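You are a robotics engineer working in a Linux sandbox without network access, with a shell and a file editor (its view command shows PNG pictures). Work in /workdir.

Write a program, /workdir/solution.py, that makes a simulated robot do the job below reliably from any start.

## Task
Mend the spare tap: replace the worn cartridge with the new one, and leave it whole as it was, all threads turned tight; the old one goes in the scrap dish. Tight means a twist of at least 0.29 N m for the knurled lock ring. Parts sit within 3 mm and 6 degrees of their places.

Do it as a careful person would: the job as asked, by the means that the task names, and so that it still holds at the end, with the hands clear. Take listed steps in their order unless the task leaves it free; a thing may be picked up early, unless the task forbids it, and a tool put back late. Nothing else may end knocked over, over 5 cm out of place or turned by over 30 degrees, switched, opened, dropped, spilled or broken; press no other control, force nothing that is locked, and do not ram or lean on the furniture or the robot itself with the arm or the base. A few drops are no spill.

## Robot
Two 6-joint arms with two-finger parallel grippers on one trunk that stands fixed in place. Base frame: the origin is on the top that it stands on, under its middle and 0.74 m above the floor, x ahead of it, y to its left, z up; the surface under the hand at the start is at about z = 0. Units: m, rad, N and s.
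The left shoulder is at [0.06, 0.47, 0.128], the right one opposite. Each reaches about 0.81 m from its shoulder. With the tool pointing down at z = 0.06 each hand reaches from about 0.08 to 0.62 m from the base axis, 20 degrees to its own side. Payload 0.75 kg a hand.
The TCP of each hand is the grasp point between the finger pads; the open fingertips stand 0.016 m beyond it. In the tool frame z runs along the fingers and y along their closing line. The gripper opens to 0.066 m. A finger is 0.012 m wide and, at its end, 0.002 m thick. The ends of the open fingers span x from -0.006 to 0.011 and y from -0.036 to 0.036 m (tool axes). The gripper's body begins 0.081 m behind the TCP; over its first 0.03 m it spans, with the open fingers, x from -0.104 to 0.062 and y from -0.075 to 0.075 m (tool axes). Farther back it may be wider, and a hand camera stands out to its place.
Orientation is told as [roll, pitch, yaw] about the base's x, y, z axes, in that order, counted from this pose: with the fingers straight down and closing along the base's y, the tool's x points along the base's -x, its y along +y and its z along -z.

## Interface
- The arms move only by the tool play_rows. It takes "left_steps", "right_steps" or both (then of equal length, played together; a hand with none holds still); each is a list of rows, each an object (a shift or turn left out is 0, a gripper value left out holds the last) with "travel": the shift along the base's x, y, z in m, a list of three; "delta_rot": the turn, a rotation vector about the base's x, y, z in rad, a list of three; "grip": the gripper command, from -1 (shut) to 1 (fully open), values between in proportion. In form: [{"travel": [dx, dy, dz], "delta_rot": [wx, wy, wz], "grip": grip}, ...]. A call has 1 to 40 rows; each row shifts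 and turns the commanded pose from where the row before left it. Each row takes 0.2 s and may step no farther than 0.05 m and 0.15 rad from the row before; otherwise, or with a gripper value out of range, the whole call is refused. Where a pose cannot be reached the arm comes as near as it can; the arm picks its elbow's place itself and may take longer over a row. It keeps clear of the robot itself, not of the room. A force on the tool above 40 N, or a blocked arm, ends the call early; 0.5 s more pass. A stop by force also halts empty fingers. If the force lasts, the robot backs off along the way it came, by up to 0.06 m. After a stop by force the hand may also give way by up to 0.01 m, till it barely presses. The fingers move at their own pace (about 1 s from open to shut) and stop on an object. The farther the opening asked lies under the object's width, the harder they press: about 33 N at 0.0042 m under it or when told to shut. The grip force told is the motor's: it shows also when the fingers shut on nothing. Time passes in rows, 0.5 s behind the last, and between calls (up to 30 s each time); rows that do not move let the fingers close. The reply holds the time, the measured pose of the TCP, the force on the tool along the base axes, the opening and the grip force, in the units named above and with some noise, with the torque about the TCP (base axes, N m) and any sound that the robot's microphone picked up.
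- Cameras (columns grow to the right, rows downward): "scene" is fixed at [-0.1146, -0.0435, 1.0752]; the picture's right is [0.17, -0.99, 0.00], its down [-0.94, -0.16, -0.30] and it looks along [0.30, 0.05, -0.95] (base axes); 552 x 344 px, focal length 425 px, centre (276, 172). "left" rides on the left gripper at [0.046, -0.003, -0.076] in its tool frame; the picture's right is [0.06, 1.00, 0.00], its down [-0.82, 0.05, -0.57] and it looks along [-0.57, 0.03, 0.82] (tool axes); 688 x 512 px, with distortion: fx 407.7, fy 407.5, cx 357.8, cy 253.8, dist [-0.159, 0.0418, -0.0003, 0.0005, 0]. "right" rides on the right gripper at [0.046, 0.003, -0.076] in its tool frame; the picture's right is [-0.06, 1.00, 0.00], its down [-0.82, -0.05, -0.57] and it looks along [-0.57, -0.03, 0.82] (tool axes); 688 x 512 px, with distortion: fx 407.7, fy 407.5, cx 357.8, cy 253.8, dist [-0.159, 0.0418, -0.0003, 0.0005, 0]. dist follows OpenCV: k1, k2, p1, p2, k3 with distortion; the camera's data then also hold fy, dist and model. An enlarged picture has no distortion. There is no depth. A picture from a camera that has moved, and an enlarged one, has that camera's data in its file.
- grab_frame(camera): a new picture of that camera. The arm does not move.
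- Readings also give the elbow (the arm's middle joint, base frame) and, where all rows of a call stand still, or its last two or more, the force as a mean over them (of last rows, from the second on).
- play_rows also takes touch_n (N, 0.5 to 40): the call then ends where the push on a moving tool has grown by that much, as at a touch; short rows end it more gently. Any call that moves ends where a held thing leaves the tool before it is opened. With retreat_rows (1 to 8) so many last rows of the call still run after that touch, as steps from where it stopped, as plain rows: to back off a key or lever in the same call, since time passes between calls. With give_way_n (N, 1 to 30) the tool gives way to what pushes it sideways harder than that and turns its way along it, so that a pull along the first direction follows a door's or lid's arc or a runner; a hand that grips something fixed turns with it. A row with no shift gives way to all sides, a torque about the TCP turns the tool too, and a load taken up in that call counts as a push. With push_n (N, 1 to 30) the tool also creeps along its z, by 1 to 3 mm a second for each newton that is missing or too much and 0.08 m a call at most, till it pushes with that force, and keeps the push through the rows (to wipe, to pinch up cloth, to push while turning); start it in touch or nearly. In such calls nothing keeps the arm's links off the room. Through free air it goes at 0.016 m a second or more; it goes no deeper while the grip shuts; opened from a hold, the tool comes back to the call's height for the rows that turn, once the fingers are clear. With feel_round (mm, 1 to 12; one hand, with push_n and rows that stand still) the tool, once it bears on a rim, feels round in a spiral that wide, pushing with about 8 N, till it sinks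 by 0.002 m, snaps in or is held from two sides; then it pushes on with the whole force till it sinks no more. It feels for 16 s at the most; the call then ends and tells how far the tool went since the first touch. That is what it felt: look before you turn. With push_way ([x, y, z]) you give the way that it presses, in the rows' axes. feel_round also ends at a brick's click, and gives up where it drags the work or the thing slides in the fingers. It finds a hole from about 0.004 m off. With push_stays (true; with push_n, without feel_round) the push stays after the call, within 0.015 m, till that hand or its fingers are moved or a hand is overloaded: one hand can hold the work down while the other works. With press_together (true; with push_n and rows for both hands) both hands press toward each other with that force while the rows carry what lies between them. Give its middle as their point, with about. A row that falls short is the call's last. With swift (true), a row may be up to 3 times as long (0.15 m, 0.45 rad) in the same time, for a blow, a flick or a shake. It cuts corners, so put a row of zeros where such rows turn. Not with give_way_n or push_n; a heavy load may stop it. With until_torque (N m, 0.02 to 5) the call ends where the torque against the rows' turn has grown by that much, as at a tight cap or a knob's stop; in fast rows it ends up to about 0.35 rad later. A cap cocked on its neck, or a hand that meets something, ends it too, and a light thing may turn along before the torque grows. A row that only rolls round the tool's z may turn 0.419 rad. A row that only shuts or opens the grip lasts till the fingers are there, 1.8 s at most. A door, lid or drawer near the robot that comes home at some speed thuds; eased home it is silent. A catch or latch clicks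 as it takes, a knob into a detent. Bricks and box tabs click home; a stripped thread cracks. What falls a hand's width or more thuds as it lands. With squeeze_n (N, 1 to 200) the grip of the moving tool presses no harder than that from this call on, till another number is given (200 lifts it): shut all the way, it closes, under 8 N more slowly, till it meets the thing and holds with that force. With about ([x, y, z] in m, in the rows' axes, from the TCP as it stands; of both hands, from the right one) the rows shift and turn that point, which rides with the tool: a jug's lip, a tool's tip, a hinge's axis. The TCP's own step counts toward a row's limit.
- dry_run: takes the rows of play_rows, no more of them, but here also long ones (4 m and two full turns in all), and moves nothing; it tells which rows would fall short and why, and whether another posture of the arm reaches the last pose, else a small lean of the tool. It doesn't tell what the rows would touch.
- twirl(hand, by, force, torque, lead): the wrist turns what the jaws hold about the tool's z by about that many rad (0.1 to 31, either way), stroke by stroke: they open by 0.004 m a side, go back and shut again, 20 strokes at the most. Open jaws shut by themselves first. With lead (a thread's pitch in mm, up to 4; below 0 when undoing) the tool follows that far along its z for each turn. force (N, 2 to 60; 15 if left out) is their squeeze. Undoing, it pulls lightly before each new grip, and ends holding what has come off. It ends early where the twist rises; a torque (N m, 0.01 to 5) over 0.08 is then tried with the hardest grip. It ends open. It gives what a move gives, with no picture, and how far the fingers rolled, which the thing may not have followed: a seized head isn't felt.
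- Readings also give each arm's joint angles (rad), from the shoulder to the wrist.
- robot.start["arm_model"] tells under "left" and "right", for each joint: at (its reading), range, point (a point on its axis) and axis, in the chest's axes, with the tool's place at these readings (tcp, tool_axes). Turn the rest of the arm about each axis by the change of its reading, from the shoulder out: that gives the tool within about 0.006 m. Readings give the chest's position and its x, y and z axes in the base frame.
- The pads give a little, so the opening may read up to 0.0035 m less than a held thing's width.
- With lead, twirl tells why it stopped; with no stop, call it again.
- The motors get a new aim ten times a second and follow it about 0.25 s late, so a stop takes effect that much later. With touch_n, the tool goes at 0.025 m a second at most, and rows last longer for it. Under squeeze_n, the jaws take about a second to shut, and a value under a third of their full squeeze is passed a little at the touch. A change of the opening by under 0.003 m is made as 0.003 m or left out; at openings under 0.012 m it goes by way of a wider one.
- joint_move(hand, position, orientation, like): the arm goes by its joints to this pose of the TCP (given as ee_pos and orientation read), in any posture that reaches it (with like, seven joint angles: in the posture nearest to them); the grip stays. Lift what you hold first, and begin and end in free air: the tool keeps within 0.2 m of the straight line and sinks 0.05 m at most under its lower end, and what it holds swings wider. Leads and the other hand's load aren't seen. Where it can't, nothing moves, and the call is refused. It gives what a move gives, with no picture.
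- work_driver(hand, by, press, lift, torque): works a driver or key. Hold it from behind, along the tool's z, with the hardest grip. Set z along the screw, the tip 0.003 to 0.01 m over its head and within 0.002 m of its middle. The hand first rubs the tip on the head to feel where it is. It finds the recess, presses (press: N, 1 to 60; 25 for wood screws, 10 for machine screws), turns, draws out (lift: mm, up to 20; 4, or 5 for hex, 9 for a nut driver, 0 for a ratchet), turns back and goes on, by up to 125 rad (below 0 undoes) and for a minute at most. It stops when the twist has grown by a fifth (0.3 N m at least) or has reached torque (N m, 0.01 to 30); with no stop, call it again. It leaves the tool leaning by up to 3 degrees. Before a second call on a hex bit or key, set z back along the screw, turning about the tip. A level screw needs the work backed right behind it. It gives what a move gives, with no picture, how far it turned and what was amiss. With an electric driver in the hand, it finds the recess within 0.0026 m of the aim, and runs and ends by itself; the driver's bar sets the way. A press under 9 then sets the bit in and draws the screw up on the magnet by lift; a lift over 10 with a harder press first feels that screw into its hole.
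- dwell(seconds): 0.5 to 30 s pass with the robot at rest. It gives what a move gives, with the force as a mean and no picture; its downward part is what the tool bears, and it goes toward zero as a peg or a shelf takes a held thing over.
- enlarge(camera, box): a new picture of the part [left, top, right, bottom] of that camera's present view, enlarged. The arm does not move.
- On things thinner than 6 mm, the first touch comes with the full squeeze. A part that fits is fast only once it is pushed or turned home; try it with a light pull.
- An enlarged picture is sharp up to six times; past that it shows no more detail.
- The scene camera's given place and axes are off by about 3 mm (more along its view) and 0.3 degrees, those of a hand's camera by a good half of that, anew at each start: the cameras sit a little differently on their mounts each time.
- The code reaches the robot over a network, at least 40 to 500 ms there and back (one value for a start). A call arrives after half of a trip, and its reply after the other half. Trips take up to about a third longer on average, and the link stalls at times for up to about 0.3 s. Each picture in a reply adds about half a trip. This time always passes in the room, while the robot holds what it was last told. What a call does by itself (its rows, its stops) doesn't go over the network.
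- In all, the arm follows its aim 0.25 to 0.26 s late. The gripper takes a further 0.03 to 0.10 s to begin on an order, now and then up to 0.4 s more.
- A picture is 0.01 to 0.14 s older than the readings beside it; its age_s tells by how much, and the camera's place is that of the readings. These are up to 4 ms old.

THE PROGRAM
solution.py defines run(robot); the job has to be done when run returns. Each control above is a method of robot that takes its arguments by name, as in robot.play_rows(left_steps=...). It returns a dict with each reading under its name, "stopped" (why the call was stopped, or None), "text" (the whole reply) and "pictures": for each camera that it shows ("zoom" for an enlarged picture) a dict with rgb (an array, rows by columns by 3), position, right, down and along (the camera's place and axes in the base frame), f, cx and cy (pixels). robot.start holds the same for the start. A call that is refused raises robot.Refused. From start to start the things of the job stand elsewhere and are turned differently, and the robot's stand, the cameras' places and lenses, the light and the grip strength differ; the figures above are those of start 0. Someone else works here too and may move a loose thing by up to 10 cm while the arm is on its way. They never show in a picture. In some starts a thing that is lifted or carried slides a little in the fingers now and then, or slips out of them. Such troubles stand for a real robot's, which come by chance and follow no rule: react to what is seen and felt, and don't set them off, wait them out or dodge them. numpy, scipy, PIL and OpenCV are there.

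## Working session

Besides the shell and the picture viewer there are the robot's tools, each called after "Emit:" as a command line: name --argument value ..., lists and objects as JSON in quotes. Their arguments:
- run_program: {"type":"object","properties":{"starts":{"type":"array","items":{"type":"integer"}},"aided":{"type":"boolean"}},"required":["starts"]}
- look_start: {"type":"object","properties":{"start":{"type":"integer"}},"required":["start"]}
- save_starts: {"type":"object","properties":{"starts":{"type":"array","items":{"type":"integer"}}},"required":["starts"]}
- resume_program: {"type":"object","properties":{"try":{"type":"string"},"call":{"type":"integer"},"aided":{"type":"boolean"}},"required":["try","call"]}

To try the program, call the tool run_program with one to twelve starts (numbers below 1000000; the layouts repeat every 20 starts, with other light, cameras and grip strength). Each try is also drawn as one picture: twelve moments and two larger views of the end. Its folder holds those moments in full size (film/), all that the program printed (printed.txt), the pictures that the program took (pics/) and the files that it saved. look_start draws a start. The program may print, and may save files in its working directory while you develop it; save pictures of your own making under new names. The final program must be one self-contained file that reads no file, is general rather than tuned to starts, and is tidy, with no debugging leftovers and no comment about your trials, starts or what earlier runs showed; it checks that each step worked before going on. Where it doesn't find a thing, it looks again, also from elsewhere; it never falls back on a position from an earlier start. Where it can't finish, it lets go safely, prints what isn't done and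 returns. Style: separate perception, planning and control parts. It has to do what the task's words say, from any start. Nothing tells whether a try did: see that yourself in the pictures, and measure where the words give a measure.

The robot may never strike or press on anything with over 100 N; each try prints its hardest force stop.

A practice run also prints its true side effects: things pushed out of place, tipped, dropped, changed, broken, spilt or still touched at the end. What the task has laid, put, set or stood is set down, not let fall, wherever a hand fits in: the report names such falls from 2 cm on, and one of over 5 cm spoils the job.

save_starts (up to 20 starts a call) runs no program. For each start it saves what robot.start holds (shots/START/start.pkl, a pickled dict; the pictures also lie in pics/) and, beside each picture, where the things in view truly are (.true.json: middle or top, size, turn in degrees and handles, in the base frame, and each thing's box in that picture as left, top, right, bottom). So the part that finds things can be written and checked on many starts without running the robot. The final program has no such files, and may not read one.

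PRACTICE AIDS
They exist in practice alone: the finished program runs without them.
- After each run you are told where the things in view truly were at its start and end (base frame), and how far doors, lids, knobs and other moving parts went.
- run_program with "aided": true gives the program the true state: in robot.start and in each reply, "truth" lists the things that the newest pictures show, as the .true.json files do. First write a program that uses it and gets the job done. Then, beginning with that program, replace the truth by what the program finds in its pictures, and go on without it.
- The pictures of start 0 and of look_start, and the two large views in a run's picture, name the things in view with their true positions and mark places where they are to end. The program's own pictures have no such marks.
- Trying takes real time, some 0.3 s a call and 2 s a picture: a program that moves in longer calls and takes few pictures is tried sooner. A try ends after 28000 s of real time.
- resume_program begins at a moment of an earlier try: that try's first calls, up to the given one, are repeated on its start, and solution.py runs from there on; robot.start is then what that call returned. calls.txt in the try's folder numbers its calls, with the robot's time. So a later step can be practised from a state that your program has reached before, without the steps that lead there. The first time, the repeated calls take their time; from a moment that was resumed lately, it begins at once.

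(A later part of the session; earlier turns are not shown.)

Emit:
run_program --starts '[1,6,18,21,41,61]' --aided true

```text
start 1: the program ran to its end; ended at 695 s after 311 calls; force stops 0; side effects: none; picture: runs/040_start1/film.png
truly, at the start (base frame, m): new cartridge middle [0.268, -0.155, 0.047], turned -60.0 degrees; cover dome middle [0.223, 0.03, 0.129], turned -90.0 degrees; tap handle middle [0.19, 0.03, 0.168], turned -90.0 degrees; scrap dish inside top [0.255, -0.251, 0.013], turned 4.0 degrees; tap stand middle [0.231, 0.003, 0.065], turned -90.0 degrees; scrap dish middle [0.255, -0.251, 0.022], turned 4.0 degrees; tap leaflet middle [0.439, -0.063, 0.133], turned -91.0 degrees; tap parts board middle [0.208, 0.03, 0.01], turned -90.0 degrees; yellow t-shirt middle [0.369, -0.507, 0.037], its own corners (two of the hem, then the upper outer ends) [[0.373, -0.586, 0.006], [0.365, -0.514, 0.006], [0.467, -0.458, 0.006], [0.292, -0.562, 0.006]], the middle of its top edge [0.392, -0.423, 0.01], 21% lying open; washing basket middle [0.378, -0.51, 0.04], turned 0.0 degrees; filter leaflet middle [0.667, 0.03, 0.133], turned -90.0 degrees
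truly, at the end (base frame, m): cover dome middle [0.223, 0.029, 0.129], turned -90.0 degrees; tap handle middle [0.19, 0.032, 0.168], turned -95.0 degrees; worn cartridge middle [0.256, -0.251, 0.05], turned -90.0 degrees; scrap dish inside top [0.255, -0.251, 0.013], turned 4.0 degrees; scrap dish middle [0.255, -0.251, 0.022], turned 4.0 degrees; yellow t-shirt middle [0.369, -0.507, 0.037], its own corners (two of the hem, then the upper outer ends) [[0.373, -0.586, 0.006], [0.365, -0.514, 0.006], [0.467, -0.458, 0.006], [0.292, -0.562, 0.006]], the middle of its top edge [0.392, -0.423, 0.01], 21% lying open; washing basket middle [0.378, -0.51, 0.04], turned 0.0 degrees; tap leaflet middle [0.439, -0.063, 0.133], turned -91.0 degrees; tap stand middle [0.231, 0.002, 0.065], turned -90.0 degrees; tap parts board middle [0.208, 0.03, 0.01], turned -90.0 degrees; trap leaflet middle [0.667, 0.462, 0.133], turned -90.0 degrees

start 6: the program ran to its end; ended at 712 s after 300 calls; force stops 0; side effects: none; picture: runs/040_start6/film.png
truly, at the start (base frame, m): new cartridge middle [0.268, -0.155, 0.047], turned -60.0 degrees; cover dome middle [0.223, 0.03, 0.129], turned -90.0 degrees; tap handle middle [0.19, 0.03, 0.168], turned -90.0 degrees; scrap dish inside top [0.238, -0.248, 0.013], turned -8.0 degrees; tap stand middle [0.231, 0.003, 0.065], turned -90.0 degrees; tap leaflet middle [0.437, 0.048, 0.133], turned -94.0 degrees; scrap dish middle [0.238, -0.248, 0.022], turned -8.0 degrees; tap parts board middle [0.208, 0.03, 0.01], turned -90.0 degrees; yellow t-shirt middle [0.369, -0.507, 0.037], its own corners (two of the hem, then the upper outer ends) [[0.373, -0.586, 0.006], [0.365, -0.514, 0.006], [0.467, -0.458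, 0.006], [0.292, -0.562, 0.006]], the middle of its top edge [0.392, -0.423, 0.01], 21% lying open; washing basket middle [0.378, -0.51, 0.04], turned 0.0 degrees; filter leaflet middle [0.667, 0.03, 0.133], turned -90.0 degrees
truly, at the end (base frame, m): cover dome middle [0.223, 0.03, 0.129], turned -90.0 degrees; tap handle middle [0.19, 0.032, 0.168], turned -95.0 degrees; worn cartridge middle [0.238, -0.248, 0.05], turned -90.0 degrees; scrap dish inside top [0.238, -0.248, 0.013], turned -8.0 degrees; scrap dish middle [0.238, -0.248, 0.022], turned -8.0 degrees; yellow t-shirt middle [0.369, -0.507, 0.037], its own corners (two of the hem, then the upper outer ends) [[0.373, -0.586, 0.006], [0.365, -0.514, 0.006], [0.467, -0.458, 0.006], [0.292, -0.562, 0.006]], the middle of its top edge [0.392, -0.423, 0.01], 21% lying open; washing basket middle [0.378, -0.51, 0.04], turned 0.0 degrees; tap stand middle [0.231, 0.003, 0.065], turned -90.0 degrees; tap parts board middle [0.208, 0.03, 0.01], turned -90.0 degrees; tap leaflet middle [0.437, 0.048, 0.133], turned -94.0 degrees; trap leaflet middle [0.667, 0.462, 0.133], turned -90.0 degrees

start 18: the program ran to its end; ended at 642 s after 283 calls; force stops 0; side effects: none; picture: runs/040_start18/film.png
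truly, at the start (base frame, m): new cartridge middle [0.218, -0.205, 0.047], turned -60.0 degrees; cover dome middle [0.173, -0.02, 0.129], turned -90.0 degrees; tap handle middle [0.14, -0.02, 0.168], turned -90.0 degrees; scrap dish inside top [0.118, -0.295, 0.013], turned -90.0 degrees; yellow t-shirt middle [0.319, -0.557, 0.037], its own corners (two of the hem, then the upper outer ends) [[0.323, -0.636, 0.006], [0.315, -0.564, 0.006], [0.417, -0.508, 0.006], [0.242, -0.612, 0.006]], the middle of its top edge [0.342, -0.473, 0.01], 21% lying open; washing basket middle [0.328, -0.56, 0.04], turned 0.0 degrees; scrap dish middle [0.118, -0.295, 0.022], turned -90.0 degrees; trap leaflet middle [0.617, 0.412, 0.133], turned -90.0 degrees; tap stand middle [0.181, -0.047, 0.065], turned -90.0 degrees
truly, at the end (base frame, m): cover dome middle [0.173, -0.02, 0.129], turned -90.0 degrees; tap handle middle [0.14, -0.02, 0.168], turned -90.0 degrees; worn cartridge middle [0.12, -0.291, 0.051], turned -90.0 degrees; scrap dish inside top [0.118, -0.295, 0.013], turned -90.0 degrees; scrap dish middle [0.118, -0.295, 0.022], turned -90.0 degrees; yellow t-shirt middle [0.319, -0.557, 0.037], its own corners (two of the hem, then the upper outer ends) [[0.323, -0.636, 0.006], [0.315, -0.564, 0.006], [0.417, -0.508, 0.006], [0.242, -0.612, 0.006]], the middle of its top edge [0.342, -0.473, 0.01], 21% lying open; washing basket middle [0.328, -0.56, 0.04], turned 0.0 degrees; tap leaflet middle [0.393, 0.039, 0.133], turned -92.0 degrees; tap stand middle [0.18, -0.047, 0.065], turned -90.0 degrees; tap parts board middle [0.158, -0.02, 0.01], turned -90.0 degrees; trap leaflet middle [0.617, 0.412, 0.133], turned -90.0 degrees

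start 21: the program ran to its end; ended at 631 s after 273 calls; force stops 0; side effects: none; picture: runs/040_start21/film.png
truly, at the start (base frame, m): new cartridge middle [0.268, -0.155, 0.047], turned -60.0 degrees; cover dome middle [0.223, 0.03, 0.129], turned -90.0 degrees; tap handle middle [0.19, 0.03, 0.168], turned -90.0 degrees; scrap dish inside top [0.255, -0.251, 0.013], turned 4.0 degrees; tap stand middle [0.231, 0.003, 0.065], turned -90.0 degrees; scrap dish middle [0.255, -0.251, 0.022], turned 4.0 degrees; tap leaflet middle [0.439, -0.063, 0.133], turned -91.0 degrees; tap parts board middle [0.208, 0.03, 0.01], turned -90.0 degrees; yellow t-shirt middle [0.369, -0.507, 0.037], its own corners (two of the hem, then the upper outer ends) [[0.373, -0.586, 0.006], [0.365, -0.514, 0.006], [0.467, -0.458, 0.006], [0.292, -0.562, 0.006]], the middle of its top edge [0.392, -0.423, 0.01], 21% lying open; washing basket middle [0.378, -0.51, 0.04], turned 0.0 degrees; filter leaflet middle [0.667, 0.03, 0.133], turned -90.0 degrees
truly, at the end (base frame, m): cover dome middle [0.223, 0.03, 0.129], turned -90.0 degrees; tap handle middle [0.189, 0.03, 0.168], turned -90.0 degrees; worn cartridge middle [0.256, -0.25, 0.05], turned -90.0 degrees; scrap dish inside top [0.255, -0.251, 0.013], turned 4.0 degrees; scrap dish middle [0.255, -0.251, 0.022], turned 4.0 degrees; yellow t-shirt middle [0.369, -0.507, 0.037], its own corners (two of the hem, then the upper outer ends) [[0.373, -0.586, 0.006], [0.365, -0.514, 0.006], [0.467, -0.458, 0.006], [0.292, -0.562, 0.006]], the middle of its top edge [0.392, -0.423, 0.01], 21% lying open; washing basket middle [0.378, -0.51, 0.04], turned 0.0 degrees; tap leaflet middle [0.439,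 -0.063, 0.133], turned -91.0 degrees; tap stand middle [0.23, 0.003, 0.065], turned -90.0 degrees; tap parts board middle [0.208, 0.03, 0.01], turned -90.0 degrees; trap leaflet middle [0.667, 0.462, 0.133], turned -90.0 degrees

start 41: the program ran to its end; ended at 632 s after 283 calls; force stops 0; side effects: none; picture: runs/040_start41/film.png
truly, at the start (base frame, m): new cartridge middle [0.268, -0.155, 0.047], turned -60.0 degrees; cover dome middle [0.223, 0.03, 0.129], turned -90.0 degrees; tap handle middle [0.19, 0.03, 0.168], turned -90.0 degrees; scrap dish inside top [0.255, -0.251, 0.013], turned 4.0 degrees; tap leaflet middle [0.439, -0.063, 0.133], turned -91.0 degrees; scrap dish middle [0.255, -0.251, 0.022], turned 4.0 degrees; tap stand middle [0.231, 0.003, 0.065], turned -90.0 degrees; tap parts board middle [0.208, 0.03, 0.01], turned -90.0 degrees; yellow t-shirt middle [0.369, -0.507, 0.037], its own corners (two of the hem, then the upper outer ends) [[0.373, -0.586, 0.006], [0.365, -0.514, 0.006], [0.467, -0.458, 0.006], [0.292, -0.562, 0.006]], the middle of its top edge [0.392, -0.423, 0.01], 21% lying open; trap leaflet middle [0.667, 0.462, 0.133], turned -90.0 degrees; washing basket middle [0.378, -0.51, 0.04], turned 0.0 degrees
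truly, at the end (base frame, m): cover dome middle [0.222, 0.031, 0.129], turned -90.0 degrees; tap handle middle [0.189, 0.032, 0.168], turned -93.0 degrees; worn cartridge middle [0.255, -0.252, 0.05], turned -90.0 degrees; scrap dish inside top [0.255, -0.251, 0.013], turned 4.0 degrees; scrap dish middle [0.255, -0.251, 0.022], turned 4.0 degrees; yellow t-shirt middle [0.369, -0.507, 0.037], its own corners (two of the hem, then the upper outer ends) [[0.373, -0.586, 0.006], [0.365, -0.514, 0.006], [0.467, -0.458, 0.006], [0.292, -0.562, 0.006]], the middle of its top edge [0.392, -0.423, 0.01], 21% lying open; washing basket middle [0.378, -0.51, 0.04], turned 0.0 degrees; tap leaflet middle [0.439, -0.063, 0.133], turned -91.0 degrees; tap stand middle [0.23, 0.003, 0.065], turned -90.0 degrees; tap parts board middle [0.208, 0.03, 0.01], turned -90.0 degrees; trap leaflet middle [0.667, 0.462, 0.133], turned -90.0 degrees

start 61: the program ran to its end; ended at 649 s after 285 calls; force stops 0; side effects: none; picture: runs/040_start61/film.png
truly, at the start (base frame, m): new cartridge middle [0.268, -0.155, 0.047], turned -60.0 degrees; cover dome middle [0.223, 0.03, 0.129], turned -90.0 degrees; tap handle middle [0.19, 0.03, 0.168], turned -90.0 degrees; scrap dish inside top [0.255, -0.251, 0.013], turned 4.0 degrees; tap leaflet middle [0.439, -0.063, 0.133], turned -91.0 degrees; scrap dish middle [0.255, -0.251, 0.022], turned 4.0 degrees; tap stand middle [0.231, 0.003, 0.065], turned -90.0 degrees; tap parts board middle [0.208, 0.03, 0.01], turned -90.0 degrees; yellow t-shirt middle [0.369, -0.507, 0.037], its own corners (two of the hem, then the upper outer ends) [[0.373, -0.586, 0.006], [0.365, -0.514, 0.006], [0.467, -0.458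, 0.006], [0.292, -0.562, 0.006]], the middle of its top edge [0.392, -0.423, 0.01], 21% lying open; washing basket middle [0.378, -0.51, 0.04], turned 0.0 degrees; trap leaflet middle [0.667, 0.462, 0.133], turned -90.0 degrees
truly, at the end (base frame, m): cover dome middle [0.223, 0.03, 0.129], turned -90.0 degrees; tap handle middle [0.19, 0.032, 0.168], turned -93.0 degrees; worn cartridge middle [0.256, -0.253, 0.05], turned -90.0 degrees; scrap dish inside top [0.255, -0.251, 0.013], turned 4.0 degrees; scrap dish middle [0.255, -0.251, 0.022], turned 4.0 degrees; yellow t-shirt middle [0.369, -0.507, 0.037], its own corners (two of the hem, then the upper outer ends) [[0.373, -0.586, 0.006], [0.365, -0.514, 0.006], [0.467, -0.458, 0.006], [0.292, -0.562, 0.006]], the middle of its top edge [0.392, -0.423, 0.01], 21% lying open; washing basket middle [0.378, -0.51, 0.04], turned 0.0 degrees; tap leaflet middle [0.439, -0.063, 0.133], turned -91.0 degrees; tap stand middle [0.23, 0.003, 0.065], turned -90.0 degrees; tap parts board middle [0.208, 0.03, 0.01], turned -90.0 degrees; trap leaflet middle [0.667, 0.462, 0.133], turned -90.0 degrees
```

```bash
cd /workdir; python3 dev/sm.py 040; grep -h "end tap handle" runs/040*/notes.txt runs/035*/notes.txt; sed -n '/== 13 /,$p' runs/040_start1/notes.txt | cut -c1-150; grep -h -m1 "near handle" runs/040*/notes.txt
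```

```text
##### 040_start1
== 2 take off the handle (call 11, t 22)
    held handle 0.60 77 [-16.6 163.   56.6] err [ 0.5 -0.9  1.4] -4.1 truetilt 4 slide [ 1.5 -0.1  0.6 -0.2  1.8 -0.9]
== 12 put back the cover dome (call 245, t 541)
    lower False calls 256-263 miss [ 0.3 -0.8  8.4 -0.7 -0.1 -0.1] F [-0.  3. 10.]
Trying again: the cover dome does not go down.
    held cover dome 0.90 79 [ -0.   -0.6 167.5] err [-1.   0.4  0.5] (yaw -0) truetilt 2 slide [ 0.2  0.1  6.5  0.1  1.7 -0. ]
    lower False calls 271-279 miss [ 0.1 -0.7  4.1 -0.4 -0.2 -0.2] F [-1.  6. -4.]
== DONE (call 311, t 695)

##### 040_start18
== 7 put the worn cartridge in the scrap dish (call 109, t 247)
    near scrap dish 0.98 50 [ -55.2 -271.9    8. ] err [-0.2  3.1 -1.5] -0.0
== DONE (call 283, t 642)

##### 040_start21
== 6 take off the thrust ring (call 89, t 205)
    standing thrust ring 0.40 99 [ 45.2 282.2   9.3] err [ 0.2 -2.8 -9.2] (yaw -0)
    Wstanding handle 0.55 64 [-20.6 112.1   8.6] err [ -4.6 -54.3  -0.6] -168.6 1s
== 12 put back the cover dome (call 226, t 523)
    standing cover dome 0.27 67 [-217.8  -47.1    0.4] err [-217.8  -47.1 -109.6] (yaw -0)
== DONE (call 273, t 631)

##### 040_start41
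== 0 find the new cartridge and the dish (call 2, t 5)
    standing scrap dish 0.73 100 [  34.7 -280.5    8.1] err [ 2.7  0.5 -1.4] -0.3
== 9 put back the thrust ring (call 139, t 310)
    held thrust ring 0.88 80 [  0.2   0.5 176. ] err [0.2 0.5 1.5] (yaw -0) truetilt 2 slide [ 0.6  0.1  0.8  0.1  3.6 -0.1]
== DONE (call 283, t 632)

##### 040_start6
== 0 find the new cartridge and the dish (call 2, t 6)
    standing scrap dish 0.41 100 [  14.2 -291.1    7.7] err [ -0.8 -13.1  -1.8] 2.4
== 2 take off the handle (call 14, t 28)
    held handle 0.65 80 [-12.5 163.3  55.9] err [ 3.6 -1.  -2.3] -1.3 slide [-1.8  0.2  2.5 -0.1 -2.4 -2.6]
    Wstanding handle 0.59 61 [-21.1 112.3   8.4] err [ -4.1 -54.9  -0.8] -171.4 1s
== DONE (call 300, t 712)

##### 040_start61
== 4 take off the heat limit ring (call 40, t 87)
    standing heat limit ring 0.00 0  TRUE [  0.    0.  133.5] yaw -0.0  tilt 0
== 7 put the worn cartridge in the scrap dish (call 108, t 249)
    near scrap dish 0.82 50 [  32.2 -283.7    8.5] err [ 0.2 -2.7 -1. ] -0.9
== DONE (call 285, t 648)

   end tap handle [-33.   2. 168.] -95.0 0 [152. 184.]
   end tap handle [-33.   0. 168.] -90.0 0 [152. 184.]
   end tap handle [-34.   0. 168.] -90.0 0 [152. 184.]
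   end tap handle [-34.   2. 168.] -93.0 0 [152. 184.]
   end tap handle [-33.   2. 168.] -95.0 0 [152. 184.]
   end tap handle [-33.   2. 168.] -93.0 0 [152. 184.]
   end tap handle [-33.  -1. 168.] -90.0 0 [152. 184.]
   end tap handle [-33.   0. 168.] -91.0 0 [152. 184.]
   end tap handle [-33.   1. 168.] -90.0 0 [152. 184.]
   end tap handle [-33.  -3. 168.] -88.0 0 [152. 184.]
   end tap handle [-33.   1. 168.] -91.0 0 [152. 184.]
   end tap handle [-33.  -1. 168.] -91.0 0 [152. 184.]
   end tap handle [-33.   0. 168.] -91.0 0 [152. 184.]
   end tap handle [-33.   0. 168.] -90.0 0 [152. 184.]
   end tap handle [-34.   1. 168.] -90.0 0 [152. 184.]
   end tap handle [-33.  -1. 168.] -90.0 0 [152. 184.]
== 13 put back the handle (call 288, t 642)
  look 290 l at [-15 166  75] 47 0.82 inn [-0.   0.1  0.1] st [-0.1 -0.5 -0. ]
    near handle 0.78 85 [-14.8 167.5   9. ] err [ 0.3  1.2 -0.2] 1.5
  pick 290 l handle w43 cost 0 [-15 168  31] yaw -14 pitch -0 roll -0
  placing 293 [ -1   0 174] yaw -24 pitch -0 roll 0 tilt 0 0.1s
  look 295 l at [ -2  -1 195] 44 1.00 inn [ 0.6 -0.4 -0.6] st [-0.2 -0.4 -0.1]
    held handle 0.66 82 [ -0.9  -1.4 172.4] err [ 0.2  0.5 -0.8] 0.2 slide [0.5 0.2 0.1 0.1 1.1 0.8]
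  placing 295 [ -1   0 174] yaw -24 pitch 0 roll 0 tilt 0 0.0s
    lower True calls 298-300 miss [-0.3 -0.3  1.5 -0.1  0.   0.1] F [-0.  2. -0.]
  look 303 l at [ -1   0 201] 72 1.00 inn [-0.   0.3 -0.1] st [-0.1 -0.6 -0. ]
    near handle 0.66 86 [  1.5  -1.2 152.2] err [ 1.6 -0.3 -1. ] 0.5
  ~ 305 snap
    push 305 -16.0 F [ 1. -1. 23.] miss [0.5 1.2 2.2]
  look 309 l at [  2  -1 201] 77 1.00 inn [-0.1  0.   0.1] st [-0.2 -0.5 -0. ]
    near handle 0.65 83 [  0.2  -0.6 152.3] err [0.3 0.3 0.1] -2.2
== 14 take the hands away (call 309, t 688)
== DONE (call 311, t 695)
   end tap handle [-33.   2. 168.] -95.0 0 [152. 184.]
   end cover dome [  0.  -1. 129.] -90.0 0 [109. 149.]
   end heat limit ring [  0.  -1. 138.] -90.0 0 [134. 143.]
   end knurled lock ring [  0.  -1. 123.] 138.0 0 [113. 134.]
   end thrust ring [  0.  -1. 128.] -90.0 0 [126. 131.]
   end worn cartridge [  33. -281.   50.] -90.0 0 [13. 88.]
   end new cartridge [  0.  -1. 128.] -91.0 0 [ 91. 166.]
   end scrap dish [  32. -281.   22.] 4.0 0 [ 9. 34.]
    near handle 0.65 85 [  0.8  -1.2 151.9] err [ 0.8 -1.2 -0.3] -3.7
    near handle 0.74 84 [  0.   -0.7 152.2] err [ 0.  -0.7 -0. ] 0.5
    near handle 0.68 87 [  1.   -0.3 152.4] err [ 1.  -0.3  0.2] 0.7
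    near handle 0.69 85 [  0.6  -0.9 152.1] err [ 0.6 -0.9 -0.1] -2.2
    near handle 0.62 83 [  0.5  -0.9 152. ] err [ 0.5 -0.9 -0.2] -3.9
    near handle 0.62 85 [  1.1  -1.2 151.7] err [ 1.1 -1.2 -0.5] -2.1
```

```bash
cd /workdir; ls; wc -l src/*; ls runs | tail -20
```

```text
dev
old
pics
runs
shots
solution.py
src
src_v1
start0
   109 src/00_head.py
    44 src/10_model.py
   190 src/20_camera.py
   201 src/21_bench.py
   291 src/22_shape.py
    52 src/23_parts.py
    83 src/30_calib.py
   355 src/35_plan.py
   183 src/40_arm.py
   107 src/41_hand.py
   440 src/50_job.py
    14 src/90_run.py
  2069 total
035_start46
035_start9
036_start0
037_start0
037_start11
037_start2
037_start5
037_start7
038_start0
038_start14
039_start1
039_start11
039_start40
039_start44
040_start1
040_start18
040_start21
040_start41
040_start6
040_start61
```

```bash
cd /workdir; cat src/0* src/1*
```

```text
"""Replace the cartridge of the spare tap.

The tap is taken apart from the top down, the cartridges are swapped and the
parts go back on in the order of the leaflet.

All places are given in the bench frame: its origin lies on the table under the
tap's axis, x points to the tap's back plate, y along the board to the pegs, z up.
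"""
import collections
import contextlib
import copy
import functools
import itertools
from dataclasses import dataclass, replace

import cv2
import numpy as np
from scipy.spatial import ConvexHull
from scipy.spatial.distance import cdist
from scipy.spatial.transform import Rotation

MM = 0.001
DEG = np.pi / 180
UP = np.array([0.0, 0.0, 1.0])
FINGERS_DOWN = np.diag([-1.0, 1.0, -1.0])


class Failure(Exception):
    """A step that cannot be finished."""


class Setback(Exception):
    """A step that went wrong and can be tried again."""


def mm(*values):
    return np.array(values, float) * MM


def unit(vectors):
    return vectors / (np.linalg.norm(vectors, axis=-1, keepdims=True) + 1e-12)


def turn(rotvec):
    return cv2.Rodrigues(np.array(rotvec, float))[0]


def rotvec_of(matrix):
    return Rotation.from_matrix(matrix).as_rotvec()


def wrap(angle, period=2 * np.pi):
    return (angle + period / 2) % period - period / 2


@dataclass
class Pose:
    """A place p and the axes R (as columns) of a frame."""
    p: np.ndarray
    R: np.ndarray

    def __matmul__(self, other):
        return Pose(self.p + self.R @ other.p, self.R @ other.R)

    def inverse(self):
        return Pose(-self.R.T @ self.p, self.R.T)

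    def apply(self, points):
        return np.asarray(points) @ self.R.T + self.p

    def moved(self, twist):
        """Shifted by twist[:3] and turned about its own place by twist[3:]."""
        return Pose(self.p + twist[:3], turn(twist[3:]) @ self.R)

    def shifted(self, shift):
        return Pose(self.p + shift, self.R)

    def twist_to(self, other):
        return np.r_[other.p - self.p, rotvec_of(other.R @ self.R.T)]

    def raised_to(self, height):
        return Pose(np.r_[self.p[:2], height], self.R)

    def turned(self, angle):
        """Turned about the upright through its own place."""
        return Pose(self.p, turn(angle * UP) @ self.R)

    @property
    def yaw(self):
        return np.arctan2(-self.R[0, 1], self.R[1, 1])

    @property
    def tilt(self):
        """The angle between its z and the upright."""
        return np.arccos(np.clip(self.R[2, 2], -1, 1))


ORIGIN = Pose(np.zeros(3), np.eye(3))


def upright(place, yaw=0.0):
    return Pose(np.array(place, float), turn(yaw * UP))


def tool_pose(place, yaw):
    """The tool at a place with its fingers straight down."""
    return Pose(np.array(place, float), turn(yaw * UP) @ FINGERS_DOWN)


# =============================================================================
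# Shapes of the bench and the hand
# =============================================================================

BOARD_TOP = 9 * MM
BOARD_X, BOARD_Y = mm(-115.1, 84.8), 335.4 * MM
PLATE_X, PLATE_Y, PLATE_TOP = mm(-55.1, 70), 109.5 * MM, 16.4 * MM
WALL_FRONT, WALL_TOP = 64.6 * MM, 108.6 * MM
BODY_DOTS = {"red": mm(12, 60, 86.9), "blue": mm(12, -60, 86.9)}

# A finger at full opening, in the tool frame: three edges at its tip with their free sides.
FULL_OPENING = 66 * MM
FINGER_REACH = 16 * MM
PINCH = 9 * MM    # how far beyond the TCP the pads pinch
FINGER_EDGES = ((mm(8.15, 34.5, 16.1), mm(10.55, 39.8, 4.1), (1, 0, 1)),
                (mm(6.7, 33, 16.1), mm(-1.9, 33, 16.1), (0, -1, 0)),
                (mm(-1.9, 33, 16.1), mm(-8.7, 34.8, -4.9), (-0.3, -1, 0)))
# Corners of two convex pieces that cover a finger and its carriage in the hand's picture.
FINGER_HULLS = (mm((8, 33, 17), (8, 36, 17), (-3, 33, 17), (-22, 34, -40), (20, 66, -44), (0, 66, -44)),
                mm((20, 37, -44), (20, 66, -44), (-22, 34, -40), (10, 66, -62), (-22, 34, -62)))
# Cuts through a finger: z, then from and to which x, and from and to which y beyond half the opening.
FINGER_CUTS = mm((-75, -20, 20, 8, 28), (-50, -26, 28, 6, 28), (-5, -9, 12, 2, 10), (16, -3, 8, 0, 2))
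# The gripper's rail, camera, motor, bracket and wrist: from and to which x, y and z.
HAND_BOXES = mm(((-21, 21), (-77, 77), (-100, -75)), ((20, 62), (-12, 12), (-95, -72)),
                ((-40, 14), (-30, 30), (-137, -100)), ((-112, -40), (-26, 26), (-138, -97)),
                ((-37, 37), (-37, 37), (-230, -137)))
GAZE = np.array([-0.57, 0.0, 0.82])    # where a hand's camera looks, in the tool's axes
STEEP = 0.45    # the least downward part of that at which its picture shows the bench well


def ground_under(places):
    """The height of the stand's plate, the board or the table at each place."""
    x, y = places[..., 0], abs(places[..., 1])
    return np.select([(x > PLATE_X[0]) & (x < PLATE_X[1]) & (y < PLATE_Y),
                      (x > BOARD_X[0]) & (x < BOARD_X[1]) & (y < BOARD_Y)], [PLATE_TOP, BOARD_TOP], 0.0)


def surroundings(places):
    """The height to stay above at each place, for the leaflet behind the board and the basket beside it."""
    x, y = places[..., 0], places[..., 1]
    leaflet = np.clip((x - 100 * MM) / np.tan(20 * DEG), 0, 265 * MM) * (abs(y) < 305 * MM)
    return np.maximum(leaflet, 100 * MM * (y < -385 * MM) * (x > 40 * MM))
```

```bash
cd /workdir; cat src/20* src/21*
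```

```text
# =============================================================================
# Perception
# =============================================================================

def remembered(method):
    """Works a picture's map out only once."""
    def lookup(self, argument):
        key = method.__name__, argument
        if key not in self.kept:
            self.kept[key] = method(self, argument)
    return lookup


class Picture:
    """An image with its lens, and the camera's pose as the robot reads it."""

    def __init__(self, data):
        self.rgb = cv2.GaussianBlur(np.asarray(data["rgb"], np.float32), (0, 0), 0.8)
        self.size = np.array(self.rgb.shape[1::-1])
        u, _, vt = np.linalg.svd(np.array([data["right"], data["down"], data["along"]], float).T)
        self.pose = Pose(np.array(data["position"], float), u @ vt)
        self.focal = np.array([data["f"], data.get("fy", data["f"])], float)
        self.centre = np.array([data["cx"], data["cy"]], float) - 0.5
        self.dist = np.array(data.get("dist", np.zeros(5)), float)
        self.mask = np.ones(self.rgb.shape[:2], bool)
        self.kept = {}

    def at(self, pose):
        """The same picture with its camera put at another pose."""
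        other = copy.copy(self)
        other.pose = pose
        return other

    def project(self, points):
        local = (np.asarray(points) - self.pose.p) @ self.pose.R
        xy = local[..., :2] / np.maximum(local[..., 2:], 1e-3)
        x, y = xy[..., 0], xy[..., 1]
        r2 = np.minimum(x * x + y * y, 2.0)
        k1, k2, p1, p2, k3 = self.dist
        gain = 1 + r2 * (k1 + r2 * (k2 + r2 * k3))
        u = x * gain + 2 * p1 * x * y + p2 * (r2 + 2 * x * x)
        v = y * gain + p1 * (r2 + 2 * y * y) + 2 * p2 * x * y
        return np.stack([u, v], -1) * self.focal + self.centre

    def shows(self, pixels, margin=5, masked=True):
        """Which pixels lie in the picture and are not behind the fingers."""
        inside = ((pixels > margin) & (pixels < self.size - margin - 1)).all(-1)
        if not masked:
            return inside
        index = np.where(inside[..., None], pixels, 0).astype(int)
        return inside & self.mask[index[..., 1], index[..., 0]]

    def normals(self, points, tangents, outward):
        """Pixels of edge points, and the edges' normals in the picture."""
        pixels = self.project(points)
        along = unit(self.project(points + 1e-4 * tangents) - pixels)
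        normal = np.stack([-along[..., 1], along[..., 0]], -1)
        side = ((self.project(points + 1e-4 * outward) - pixels) * normal).sum(-1, keepdims=True)
        return pixels, normal * np.where(side < 0, -1, 1)

    @remembered
    def tone(self, name):
        """A one-channel image of how light, or how warm and light, each pixel is."""
        weights = {"light": (0.5, 0.5, 0), "warm": (2, 0, -1.2)}[name]
        return np.maximum(self.rgb @ np.float32(weights), 0)

    @remembered
    def colour(self, name):
        """How strongly each pixel has the named colour; from 1 on it clearly has it."""
        r, g, b = self.rgb.transpose(2, 0, 1)
        if name == "yellow":
            return (np.minimum(r, 1.25 * g) - b) / (r + 10) / 0.55
        if name == "grey":
            return 2 - abs(r - b) / (r + 10) / 0.3
        return {"red": r - g - 0.8 * abs(g - b), "blue": b - r, "olive": 4 * (g - b)}[name] / 25

    @remembered
    def dots(self, colour):
        """Middles of the small round blobs of a colour."""
        strength = self.colour(colour)
        count, labels, stats, _ = cv2.connectedComponentsWithStats((strength > 1).astype(np.uint8))
        dots = []
        for label in range(1, count):
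            x, y, w, h, area = stats[label]
            if not (15 <= area <= 1500 and area > 0.6 * w * h and max(w, h) < 2.2 * min(w, h)):
                continue
            window = slice(max(y - 3, 0), y + h + 3), slice(max(x - 3, 0), x + w + 3)
            blob = labels[window] == label
            level = strength[window] / np.percentile(strength[window][blob], 80)
            weight = np.clip((level - 0.35) / 0.3, 0, 1) * cv2.dilate(blob.astype(np.uint8), np.ones((5, 5)))
            moments = cv2.moments(weight.astype(np.float32))
            dots.append([window[1].start + moments["m10"] / moments["m00"],
                         window[0].start + moments["m01"] / moments["m00"]])
        return np.array(dots).reshape(-1, 2)

    @remembered
    def grain(self, blur):
        """The direction of the nearby edges as the cosine and sine of twice their normal's angle."""
        dy, dx = np.gradient(self.rgb, axis=(0, 1))
        xx, yy, xy = (dx * dx).sum(2), (dy * dy).sum(2), (dx * dy).sum(2)
        grain = np.dstack([xx - yy, 2 * xy]) / (xx + yy + 60)[..., None]
        return cv2.GaussianBlur(grain, (0, 0), blur) * max(1.0, blur / 2)


def sample(image, pixels):
    """Bilinear values of an image at pixels of any array shape."""
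    flat = np.asarray(pixels, np.float32).reshape(-1, 2)
    count, width = len(flat), 1024
    grid = np.zeros((count // width + 1, width, 2), np.float32)
    grid.reshape(-1, 2)[:count] = flat
    values = cv2.remap(image, grid, None, cv2.INTER_LINEAR, borderMode=cv2.BORDER_REPLICATE)
    return values.reshape((-1,) + image.shape[2:])[:count].reshape(pixels.shape[:-1] + image.shape[2:])


def find_edges(image, pixels, normals, reach):
    """Offset and strength of the best edge within reach along each normal.

    In a one-channel image the edge must rise along the normal; in a colour
    image any change of colour counts.
    """
    if not len(pixels):
        return np.zeros(0), np.zeros(0)
    steps = np.arange(-reach - 1.5, reach + 1.51, 0.5)
    along = np.stack([-normals[:, 1], normals[:, 0]], 1)
    grid = (pixels[:, None, None] + steps[None, :, None, None] * normals[:, None, None]
            + np.arange(-2.0, 2.1)[None, None, :, None] * along[:, None, None])
    profile = sample(image, grid).mean(2)
    rise = profile[:, 4:] - profile[:, :-4]
    if rise.ndim == 3:
        rise = np.linalg.norm(rise, axis=2)
    steps = steps[3:-3]
    before, middle, after = rise[:, :-2], rise[:, 1:-1], rise[:, 2:]
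    peaks = np.where((middle >= before) & (middle >= after), middle, 0)
    best = (np.sqrt(np.maximum(peaks, 0)) * np.exp(-0.5 * (steps / reach) ** 2)).argmax(1)
    pick = np.arange(len(pixels)), best
    bend = np.minimum(before[pick] - 2 * middle[pick] + after[pick], -1e-6)
    return steps[best] + 0.5 * np.clip(0.5 * (before[pick] - after[pick]) / bend, -1, 1), peaks[pick]


@dataclass
class Edges:
    """Points on edges, with the edges' directions and the side that is brighter."""
    points: np.ndarray
    tangents: np.ndarray
    outward: np.ndarray

    @staticmethod
    def line(start, end, outward, count):
        points = np.linspace(start, end, count + 2)[1:-1]
        return Edges(points, np.tile(unit(end - start), (count, 1)), np.tile(np.array(outward, float), (count, 1)))

    @staticmethod
    def circle(radius, height, count, sign=1):
        angles = (np.arange(count) + 0.5) * 2 * np.pi / count
        radial = np.stack([np.cos(angles), np.sin(angles), 0 * angles], 1)
        return Edges(radius * radial + height * UP, np.cross(UP, radial), sign * radial)

    @staticmethod
    def join(groups):
        return Edges(*(np.vstack([getattr(g, name) for g in groups]) for name in ("points", "tangents", "outward")))

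    def __getitem__(self, keep):
        return Edges(self.points[keep], self.tangents[keep], self.outward[keep])

    def __len__(self):
        return len(self.points)

    def placed(self, pose):
        return Edges(pose.apply(self.points), self.tangents @ pose.R.T, self.outward @ pose.R.T)

    def match(self, picture, image, reach, least):
        """The edge points that were found, with their pixels and normals."""
        pixels, normals = picture.normals(self.points, self.tangents, self.outward)
        offset, strength = find_edges(image, pixels, normals, reach)
        found = (strength > least) & picture.shows(pixels)
        return found, (pixels + offset[:, None] * normals)[found], normals[found]


def robust_fit(residual, x, information, scale, rounds=3):
    """Gauss-Newton with Cauchy weights and a prior at zero; gives x and the data's information."""
    for _ in range(rounds):
        r = residual(x)
        jacobian = np.array([(residual(x + 1e-6 * e) - r) / 1e-6 for e in np.eye(len(x))]).T
        weighted = jacobian.T / (1 + (r / scale) ** 2)
        normal = weighted @ jacobian
        x = x - np.linalg.solve(normal + information, weighted @ r + information @ x)
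    return x, normal


BENCH_TONES = "light", "warm"    # the board is lighter than the table, wood is warmer than the stand


def board_edges():
    lines = []
    for side in (1, -1):
        start, end = (np.array([x, side * BOARD_Y, BOARD_TOP]) for x in BOARD_X)
        lines.append(Edges.line(start, end, (0, -side, 0), 30))
    for x, inward in zip(BOARD_X, (1, -1)):
        start, end = (np.array([x, y, BOARD_TOP]) for y in (-BOARD_Y, BOARD_Y))
        lines.append(Edges.line(start, end, (inward, 0, 0), 90))
    return Edges.join(lines)


def stand_edges(eye):
    """The outline of the tap's dark stand as it shows from eye."""
    def line(start, end, outward, count):
        return Edges.line(np.array(start), np.array(end), outward, count)

    front, back = PLATE_X
    z = BOARD_TOP if eye[0] < front else PLATE_TOP
    lines = [line((front, -PLATE_Y, z), (front, PLATE_Y, z), (-1, 0, 0), 40)]
    if eye[0] < back:
        lines.append(line((back, -PLATE_Y, WALL_TOP), (back, PLATE_Y, WALL_TOP), (1, 0, 0), 30))
    if eye[0] < WALL_FRONT - 15 * MM:
        lines.append(line((WALL_FRONT, -PLATE_Y, WALL_TOP), (WALL_FRONT, PLATE_Y, WALL_TOP), (1, 0, 0), 16))
    for side in (1, -1):
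        y, outside = side * PLATE_Y, side * eye[1] > PLATE_Y
        z, x = (BOARD_TOP, back) if outside else (PLATE_TOP, WALL_FRONT)
        lines += [line((front, y, z), (0.05, y, z), (0, side, 0), 24),
                  line((x, y, 0.02), (x, y, WALL_TOP), (outside, side * (not outside), 0), 12)]
    return Edges.join(lines)


def behind_wall(points, eye):
    share = (PLATE_X[1] - 2 * MM - points[:, 0]) / (eye[0] - points[:, 0] + 1e-9)
    crossing = points + (eye - points) * share[:, None]
    return ((share > 0) & (share < 1) & (abs(points[:, 0] - PLATE_X[1]) > 6 * MM)
            & (abs(crossing[:, 1]) < PLATE_Y + 4 * MM) & (crossing[:, 2] < WALL_TOP + 3 * MM))


def stand_pose(offset):
    """The stand's frame from its offset (x, y, turn) on the board."""
    return upright((offset[0], offset[1], 0), offset[2])


def unhidden(edges, picture, stand, things):
    """Those of the bench's edges that neither the stand's wall nor one of the things (shape, pose) covers."""
    edges, eye = edges[picture.shows(picture.project(edges.points))], picture.pose.p
    walled = behind_wall(stand.inverse().apply(edges.points), stand.inverse().apply(eye))
    return edges[~walled & ~covered(edges.points, eye, things, 2 * MM)]


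def visible_bench(picture, stand, things):
    """The board's edges and the stand's, as far as they show."""
    outline = stand_edges(stand.inverse().apply(picture.pose.p)).placed(stand)
    return [unhidden(edges, picture, stand, things) for edges in (board_edges(), outline)]


def edge_score(picture, slopes, edges):
    """How well edges agree with the picture's gradient."""
    pixels, normals = picture.normals(edges.points, edges.tangents, edges.outward)
    rise = (sample(slopes, pixels) * normals).sum(-1)
    return (np.tanh(rise) * picture.shows(pixels)).sum(-1)


def slopes_of(image, blur):
    """Gradient of the smoothed log image, scaled so that a clear edge gives about 1."""
    smooth = cv2.GaussianBlur(np.log(image + 10), (0, 0), blur)
    return np.dstack(np.gradient(smooth)[::-1]) * blur * 6


@dataclass
class CameraFit:
    """A change of the camera's pose (six numbers) and of the stand's offset (three)."""
    change: np.ndarray
    information: np.ndarray
    inliers: int
    share: float


def refine_camera(picture, offset, change, covariance, things, reaches):
    """Moves the camera and the stand till the bench's edges and dots fit."""
    prior = np.linalg.inv(covariance)
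    for reach in reaches:
        view, stand = picture.at(picture.pose.moved(change[:6])), stand_pose(offset + change[6:])
        groups = visible_bench(view, stand, things)
        expected = sum(map(len, groups))
        if expected < 12:
            return CameraFit(change, np.zeros((9, 9)), 0, 0.0)
        matches = [edges.match(view, picture.tone(tone), reach, 8) for edges, tone in zip(groups, BENCH_TONES)]
        found, pixels, normals = (np.concatenate(parts) for parts in zip(*matches))
        points, on_stand = Edges.join(groups).points[found], (np.arange(expected) >= len(groups[0]))[found]
        for colour, spot in BODY_DOTS.items():
            pixel = view.project(stand.apply(spot))
            misses = np.linalg.norm(picture.dots(colour) - pixel, axis=1)
            if len(misses) and misses.min() < reach and view.shows(pixel, 10):
                points, on_stand = np.vstack([points] + 2 * [stand.apply(spot)]), np.r_[on_stand, True, True]
                pixels = np.vstack([pixels] + 2 * [picture.dots(colour)[misses.argmin()]])
                normals = np.vstack([normals, 2 * np.eye(2)])

        def residual(x):
            moved = np.where(on_stand[:, None], (stand_pose(offset + x[6:]) @ stand.inverse()).apply(points), points)
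            return ((picture.at(picture.pose.moved(x[:6])).project(moved) - pixels) * normals).sum(1)

        change, information = robust_fit(residual, change, prior, reach / 4)
    inliers = int((abs(residual(change)) < 0.8).sum())
    return CameraFit(change, information, inliers, inliers / expected)


def fit_camera(picture, offset, covariance, things):
    """The correction of a camera's expected pose that the bench in its picture asks for."""
    best = refine_camera(picture, offset, np.zeros(9), covariance, things, (8, 4, 3, 2))
    if np.sqrt(np.trace(covariance[3:6, 3:6])) < 0.015 and best.share > 0.75:
        return best
    changes = np.random.default_rng(0).multivariate_normal(np.zeros(9), covariance, 2000)
    views, scores = [picture.at(picture.pose.moved(change[:6])) for change in changes], 0
    outlines = board_edges(), stand_edges(picture.pose.p).placed(stand_pose(offset))
    for edges, tone in zip(outlines, BENCH_TONES):
        slopes = slopes_of(picture.tone(tone), 5)
        edges = edges[~covered(edges.points, picture.pose.p, things)][::2]
        scores += np.array([edge_score(view, slopes, edges) for view in views])
    fits = [refine_camera(picture, offset, changes[i], covariance, things, (16, 8, 4, 3, 2))
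            for i in np.argsort(-scores)[:8]]
    return max([best] + fits, key=lambda f: f.inliers - 0.5 * f.change @ np.linalg.solve(covariance, f.change))


def bench_guesses(picture):
    """Poses of the bench in the robot's frame at which its outline suits a picture, the best first."""
    cell, half = 5 * MM, 72
    xs, ys = np.arange(-0.35, 0.95, cell), np.arange(-0.8, 0.8, cell)
    pixels = picture.project(np.stack(np.meshgrid(xs, ys, [BOARD_TOP], indexing="ij"), -1)[:, :, 0])
    slopes = slopes_of(sample(picture.rgb[..., 0].copy(), pixels), 1.3)[..., ::-1]
    size = np.linalg.norm(slopes, axis=2, keepdims=True)
    slopes = (slopes * np.tanh(size) / (size + 1e-6) * picture.shows(pixels, 2)[..., None]).astype(np.float32)
    outline = Edges.join([board_edges()] + 2 * [stand_edges(np.zeros(3))])
    outline = outline[outline.points[:, 2] <= PLATE_TOP]
    peaks = []
    for yaw in np.radians(np.arange(-180, 180, 1.5)):
        edges = outline.placed(upright(np.zeros(3), yaw))
        stamp = np.zeros((2 * half + 1, 2 * half + 1, 2), np.float32)
        np.add.at(stamp, tuple((np.round(edges.points[:, :2] / cell).astype(int) + half).T), edges.outward[:, :2])
        scores = cv2.matchTemplate(slopes, stamp, cv2.TM_CCORR)
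        for _ in range(4):
            _, score, _, (j, i) = cv2.minMaxLoc(scores)
            peaks.append((score, upright([xs[i + half], ys[j + half], 0], yaw)))
            cv2.circle(scores, (j, i), 5, 0, -1)
    guesses = []
    for _, bench in sorted(peaks, key=lambda peak: -peak[0]):
        if all(np.linalg.norm(bench.p - g.p) > 20 * MM or abs(wrap(bench.yaw - g.yaw)) > 5 * DEG for g in guesses):
            guesses.append(bench)
            yield bench


def find_bench(picture):
    """The bench frame in the robot's frame, from a picture of the scene camera, or None."""
    covariance = np.diag([0.03] * 6 + [0.002, 0.002, 0.005]) ** 2
    best, score = None, 35
    for bench in itertools.islice(bench_guesses(picture), 40):
        view = picture.at(bench.inverse() @ picture.pose)
        fit = refine_camera(view, np.zeros(3), np.zeros(9), covariance, [(TAP_SHAPE, ORIGIN)], (8, 5, 3, 2, 2))
        found = picture.pose @ view.pose.moved(fit.change[:6]).inverse()
        if fit.inliers * fit.share ** 2 > score and found.tilt < 8 * DEG:
            best, score = upright(found.p * [1, 1, 0], found.yaw), fit.inliers * fit.share ** 2
    return best


def finger_edges(opening):
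    lines = []
    for side in (1, -1):
        mirror, shift = np.array([1, side, 1]), np.array([0, side * (opening - FULL_OPENING) / 2, 0])
        for start, end, outward in FINGER_EDGES:
            lines.append(Edges.line(start * mirror + shift, end * mirror + shift, outward * mirror, 14)[1:-1])
    return Edges.join(lines)


def fit_mount(picture, opening):
    """The camera's true pose on the tool, from the fingertips; picture.pose is the stated one."""
    image, edges, shift = picture.rgb[..., 0].copy(), finger_edges(opening), np.zeros(3)
    for reach in (20, 12, 6, 3, 3):
        found, pixels, normals = edges.match(picture.at(picture.pose.shifted(shift)), image, reach, 12)

        def residual(x):
            return ((picture.at(picture.pose.shifted(x)).project(edges.points[found]) - pixels) * normals).sum(1)

        shift, information = robust_fit(residual, shift, np.eye(3) / (3 * MM) ** 2, reach / 4)
    good = (abs(residual(shift)) < 0.7).sum() > 0.6 * len(edges)
    return picture.pose.shifted(shift) if good and np.linalg.eigvalsh(information)[0] > (0.3 * MM) ** -2 else None


def finger_mask(picture, opening):
    """The pixels that the fingers leave free; picture.pose is the camera's pose on the tool."""
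    covered = np.zeros(picture.mask.shape, np.uint8)
    for side in (1, -1):
        for corners in FINGER_HULLS:
            corners = (corners + [0, (opening - FULL_OPENING) / 2, 0]) * [1, side, 1]
            pixels = np.clip(picture.project(corners), -3000, 3000)
            cv2.fillConvexPoly(covered, cv2.convexHull(pixels.astype(np.int32)), 1)
    return cv2.dilate(covered, np.ones((9, 9), np.uint8)) == 0
```

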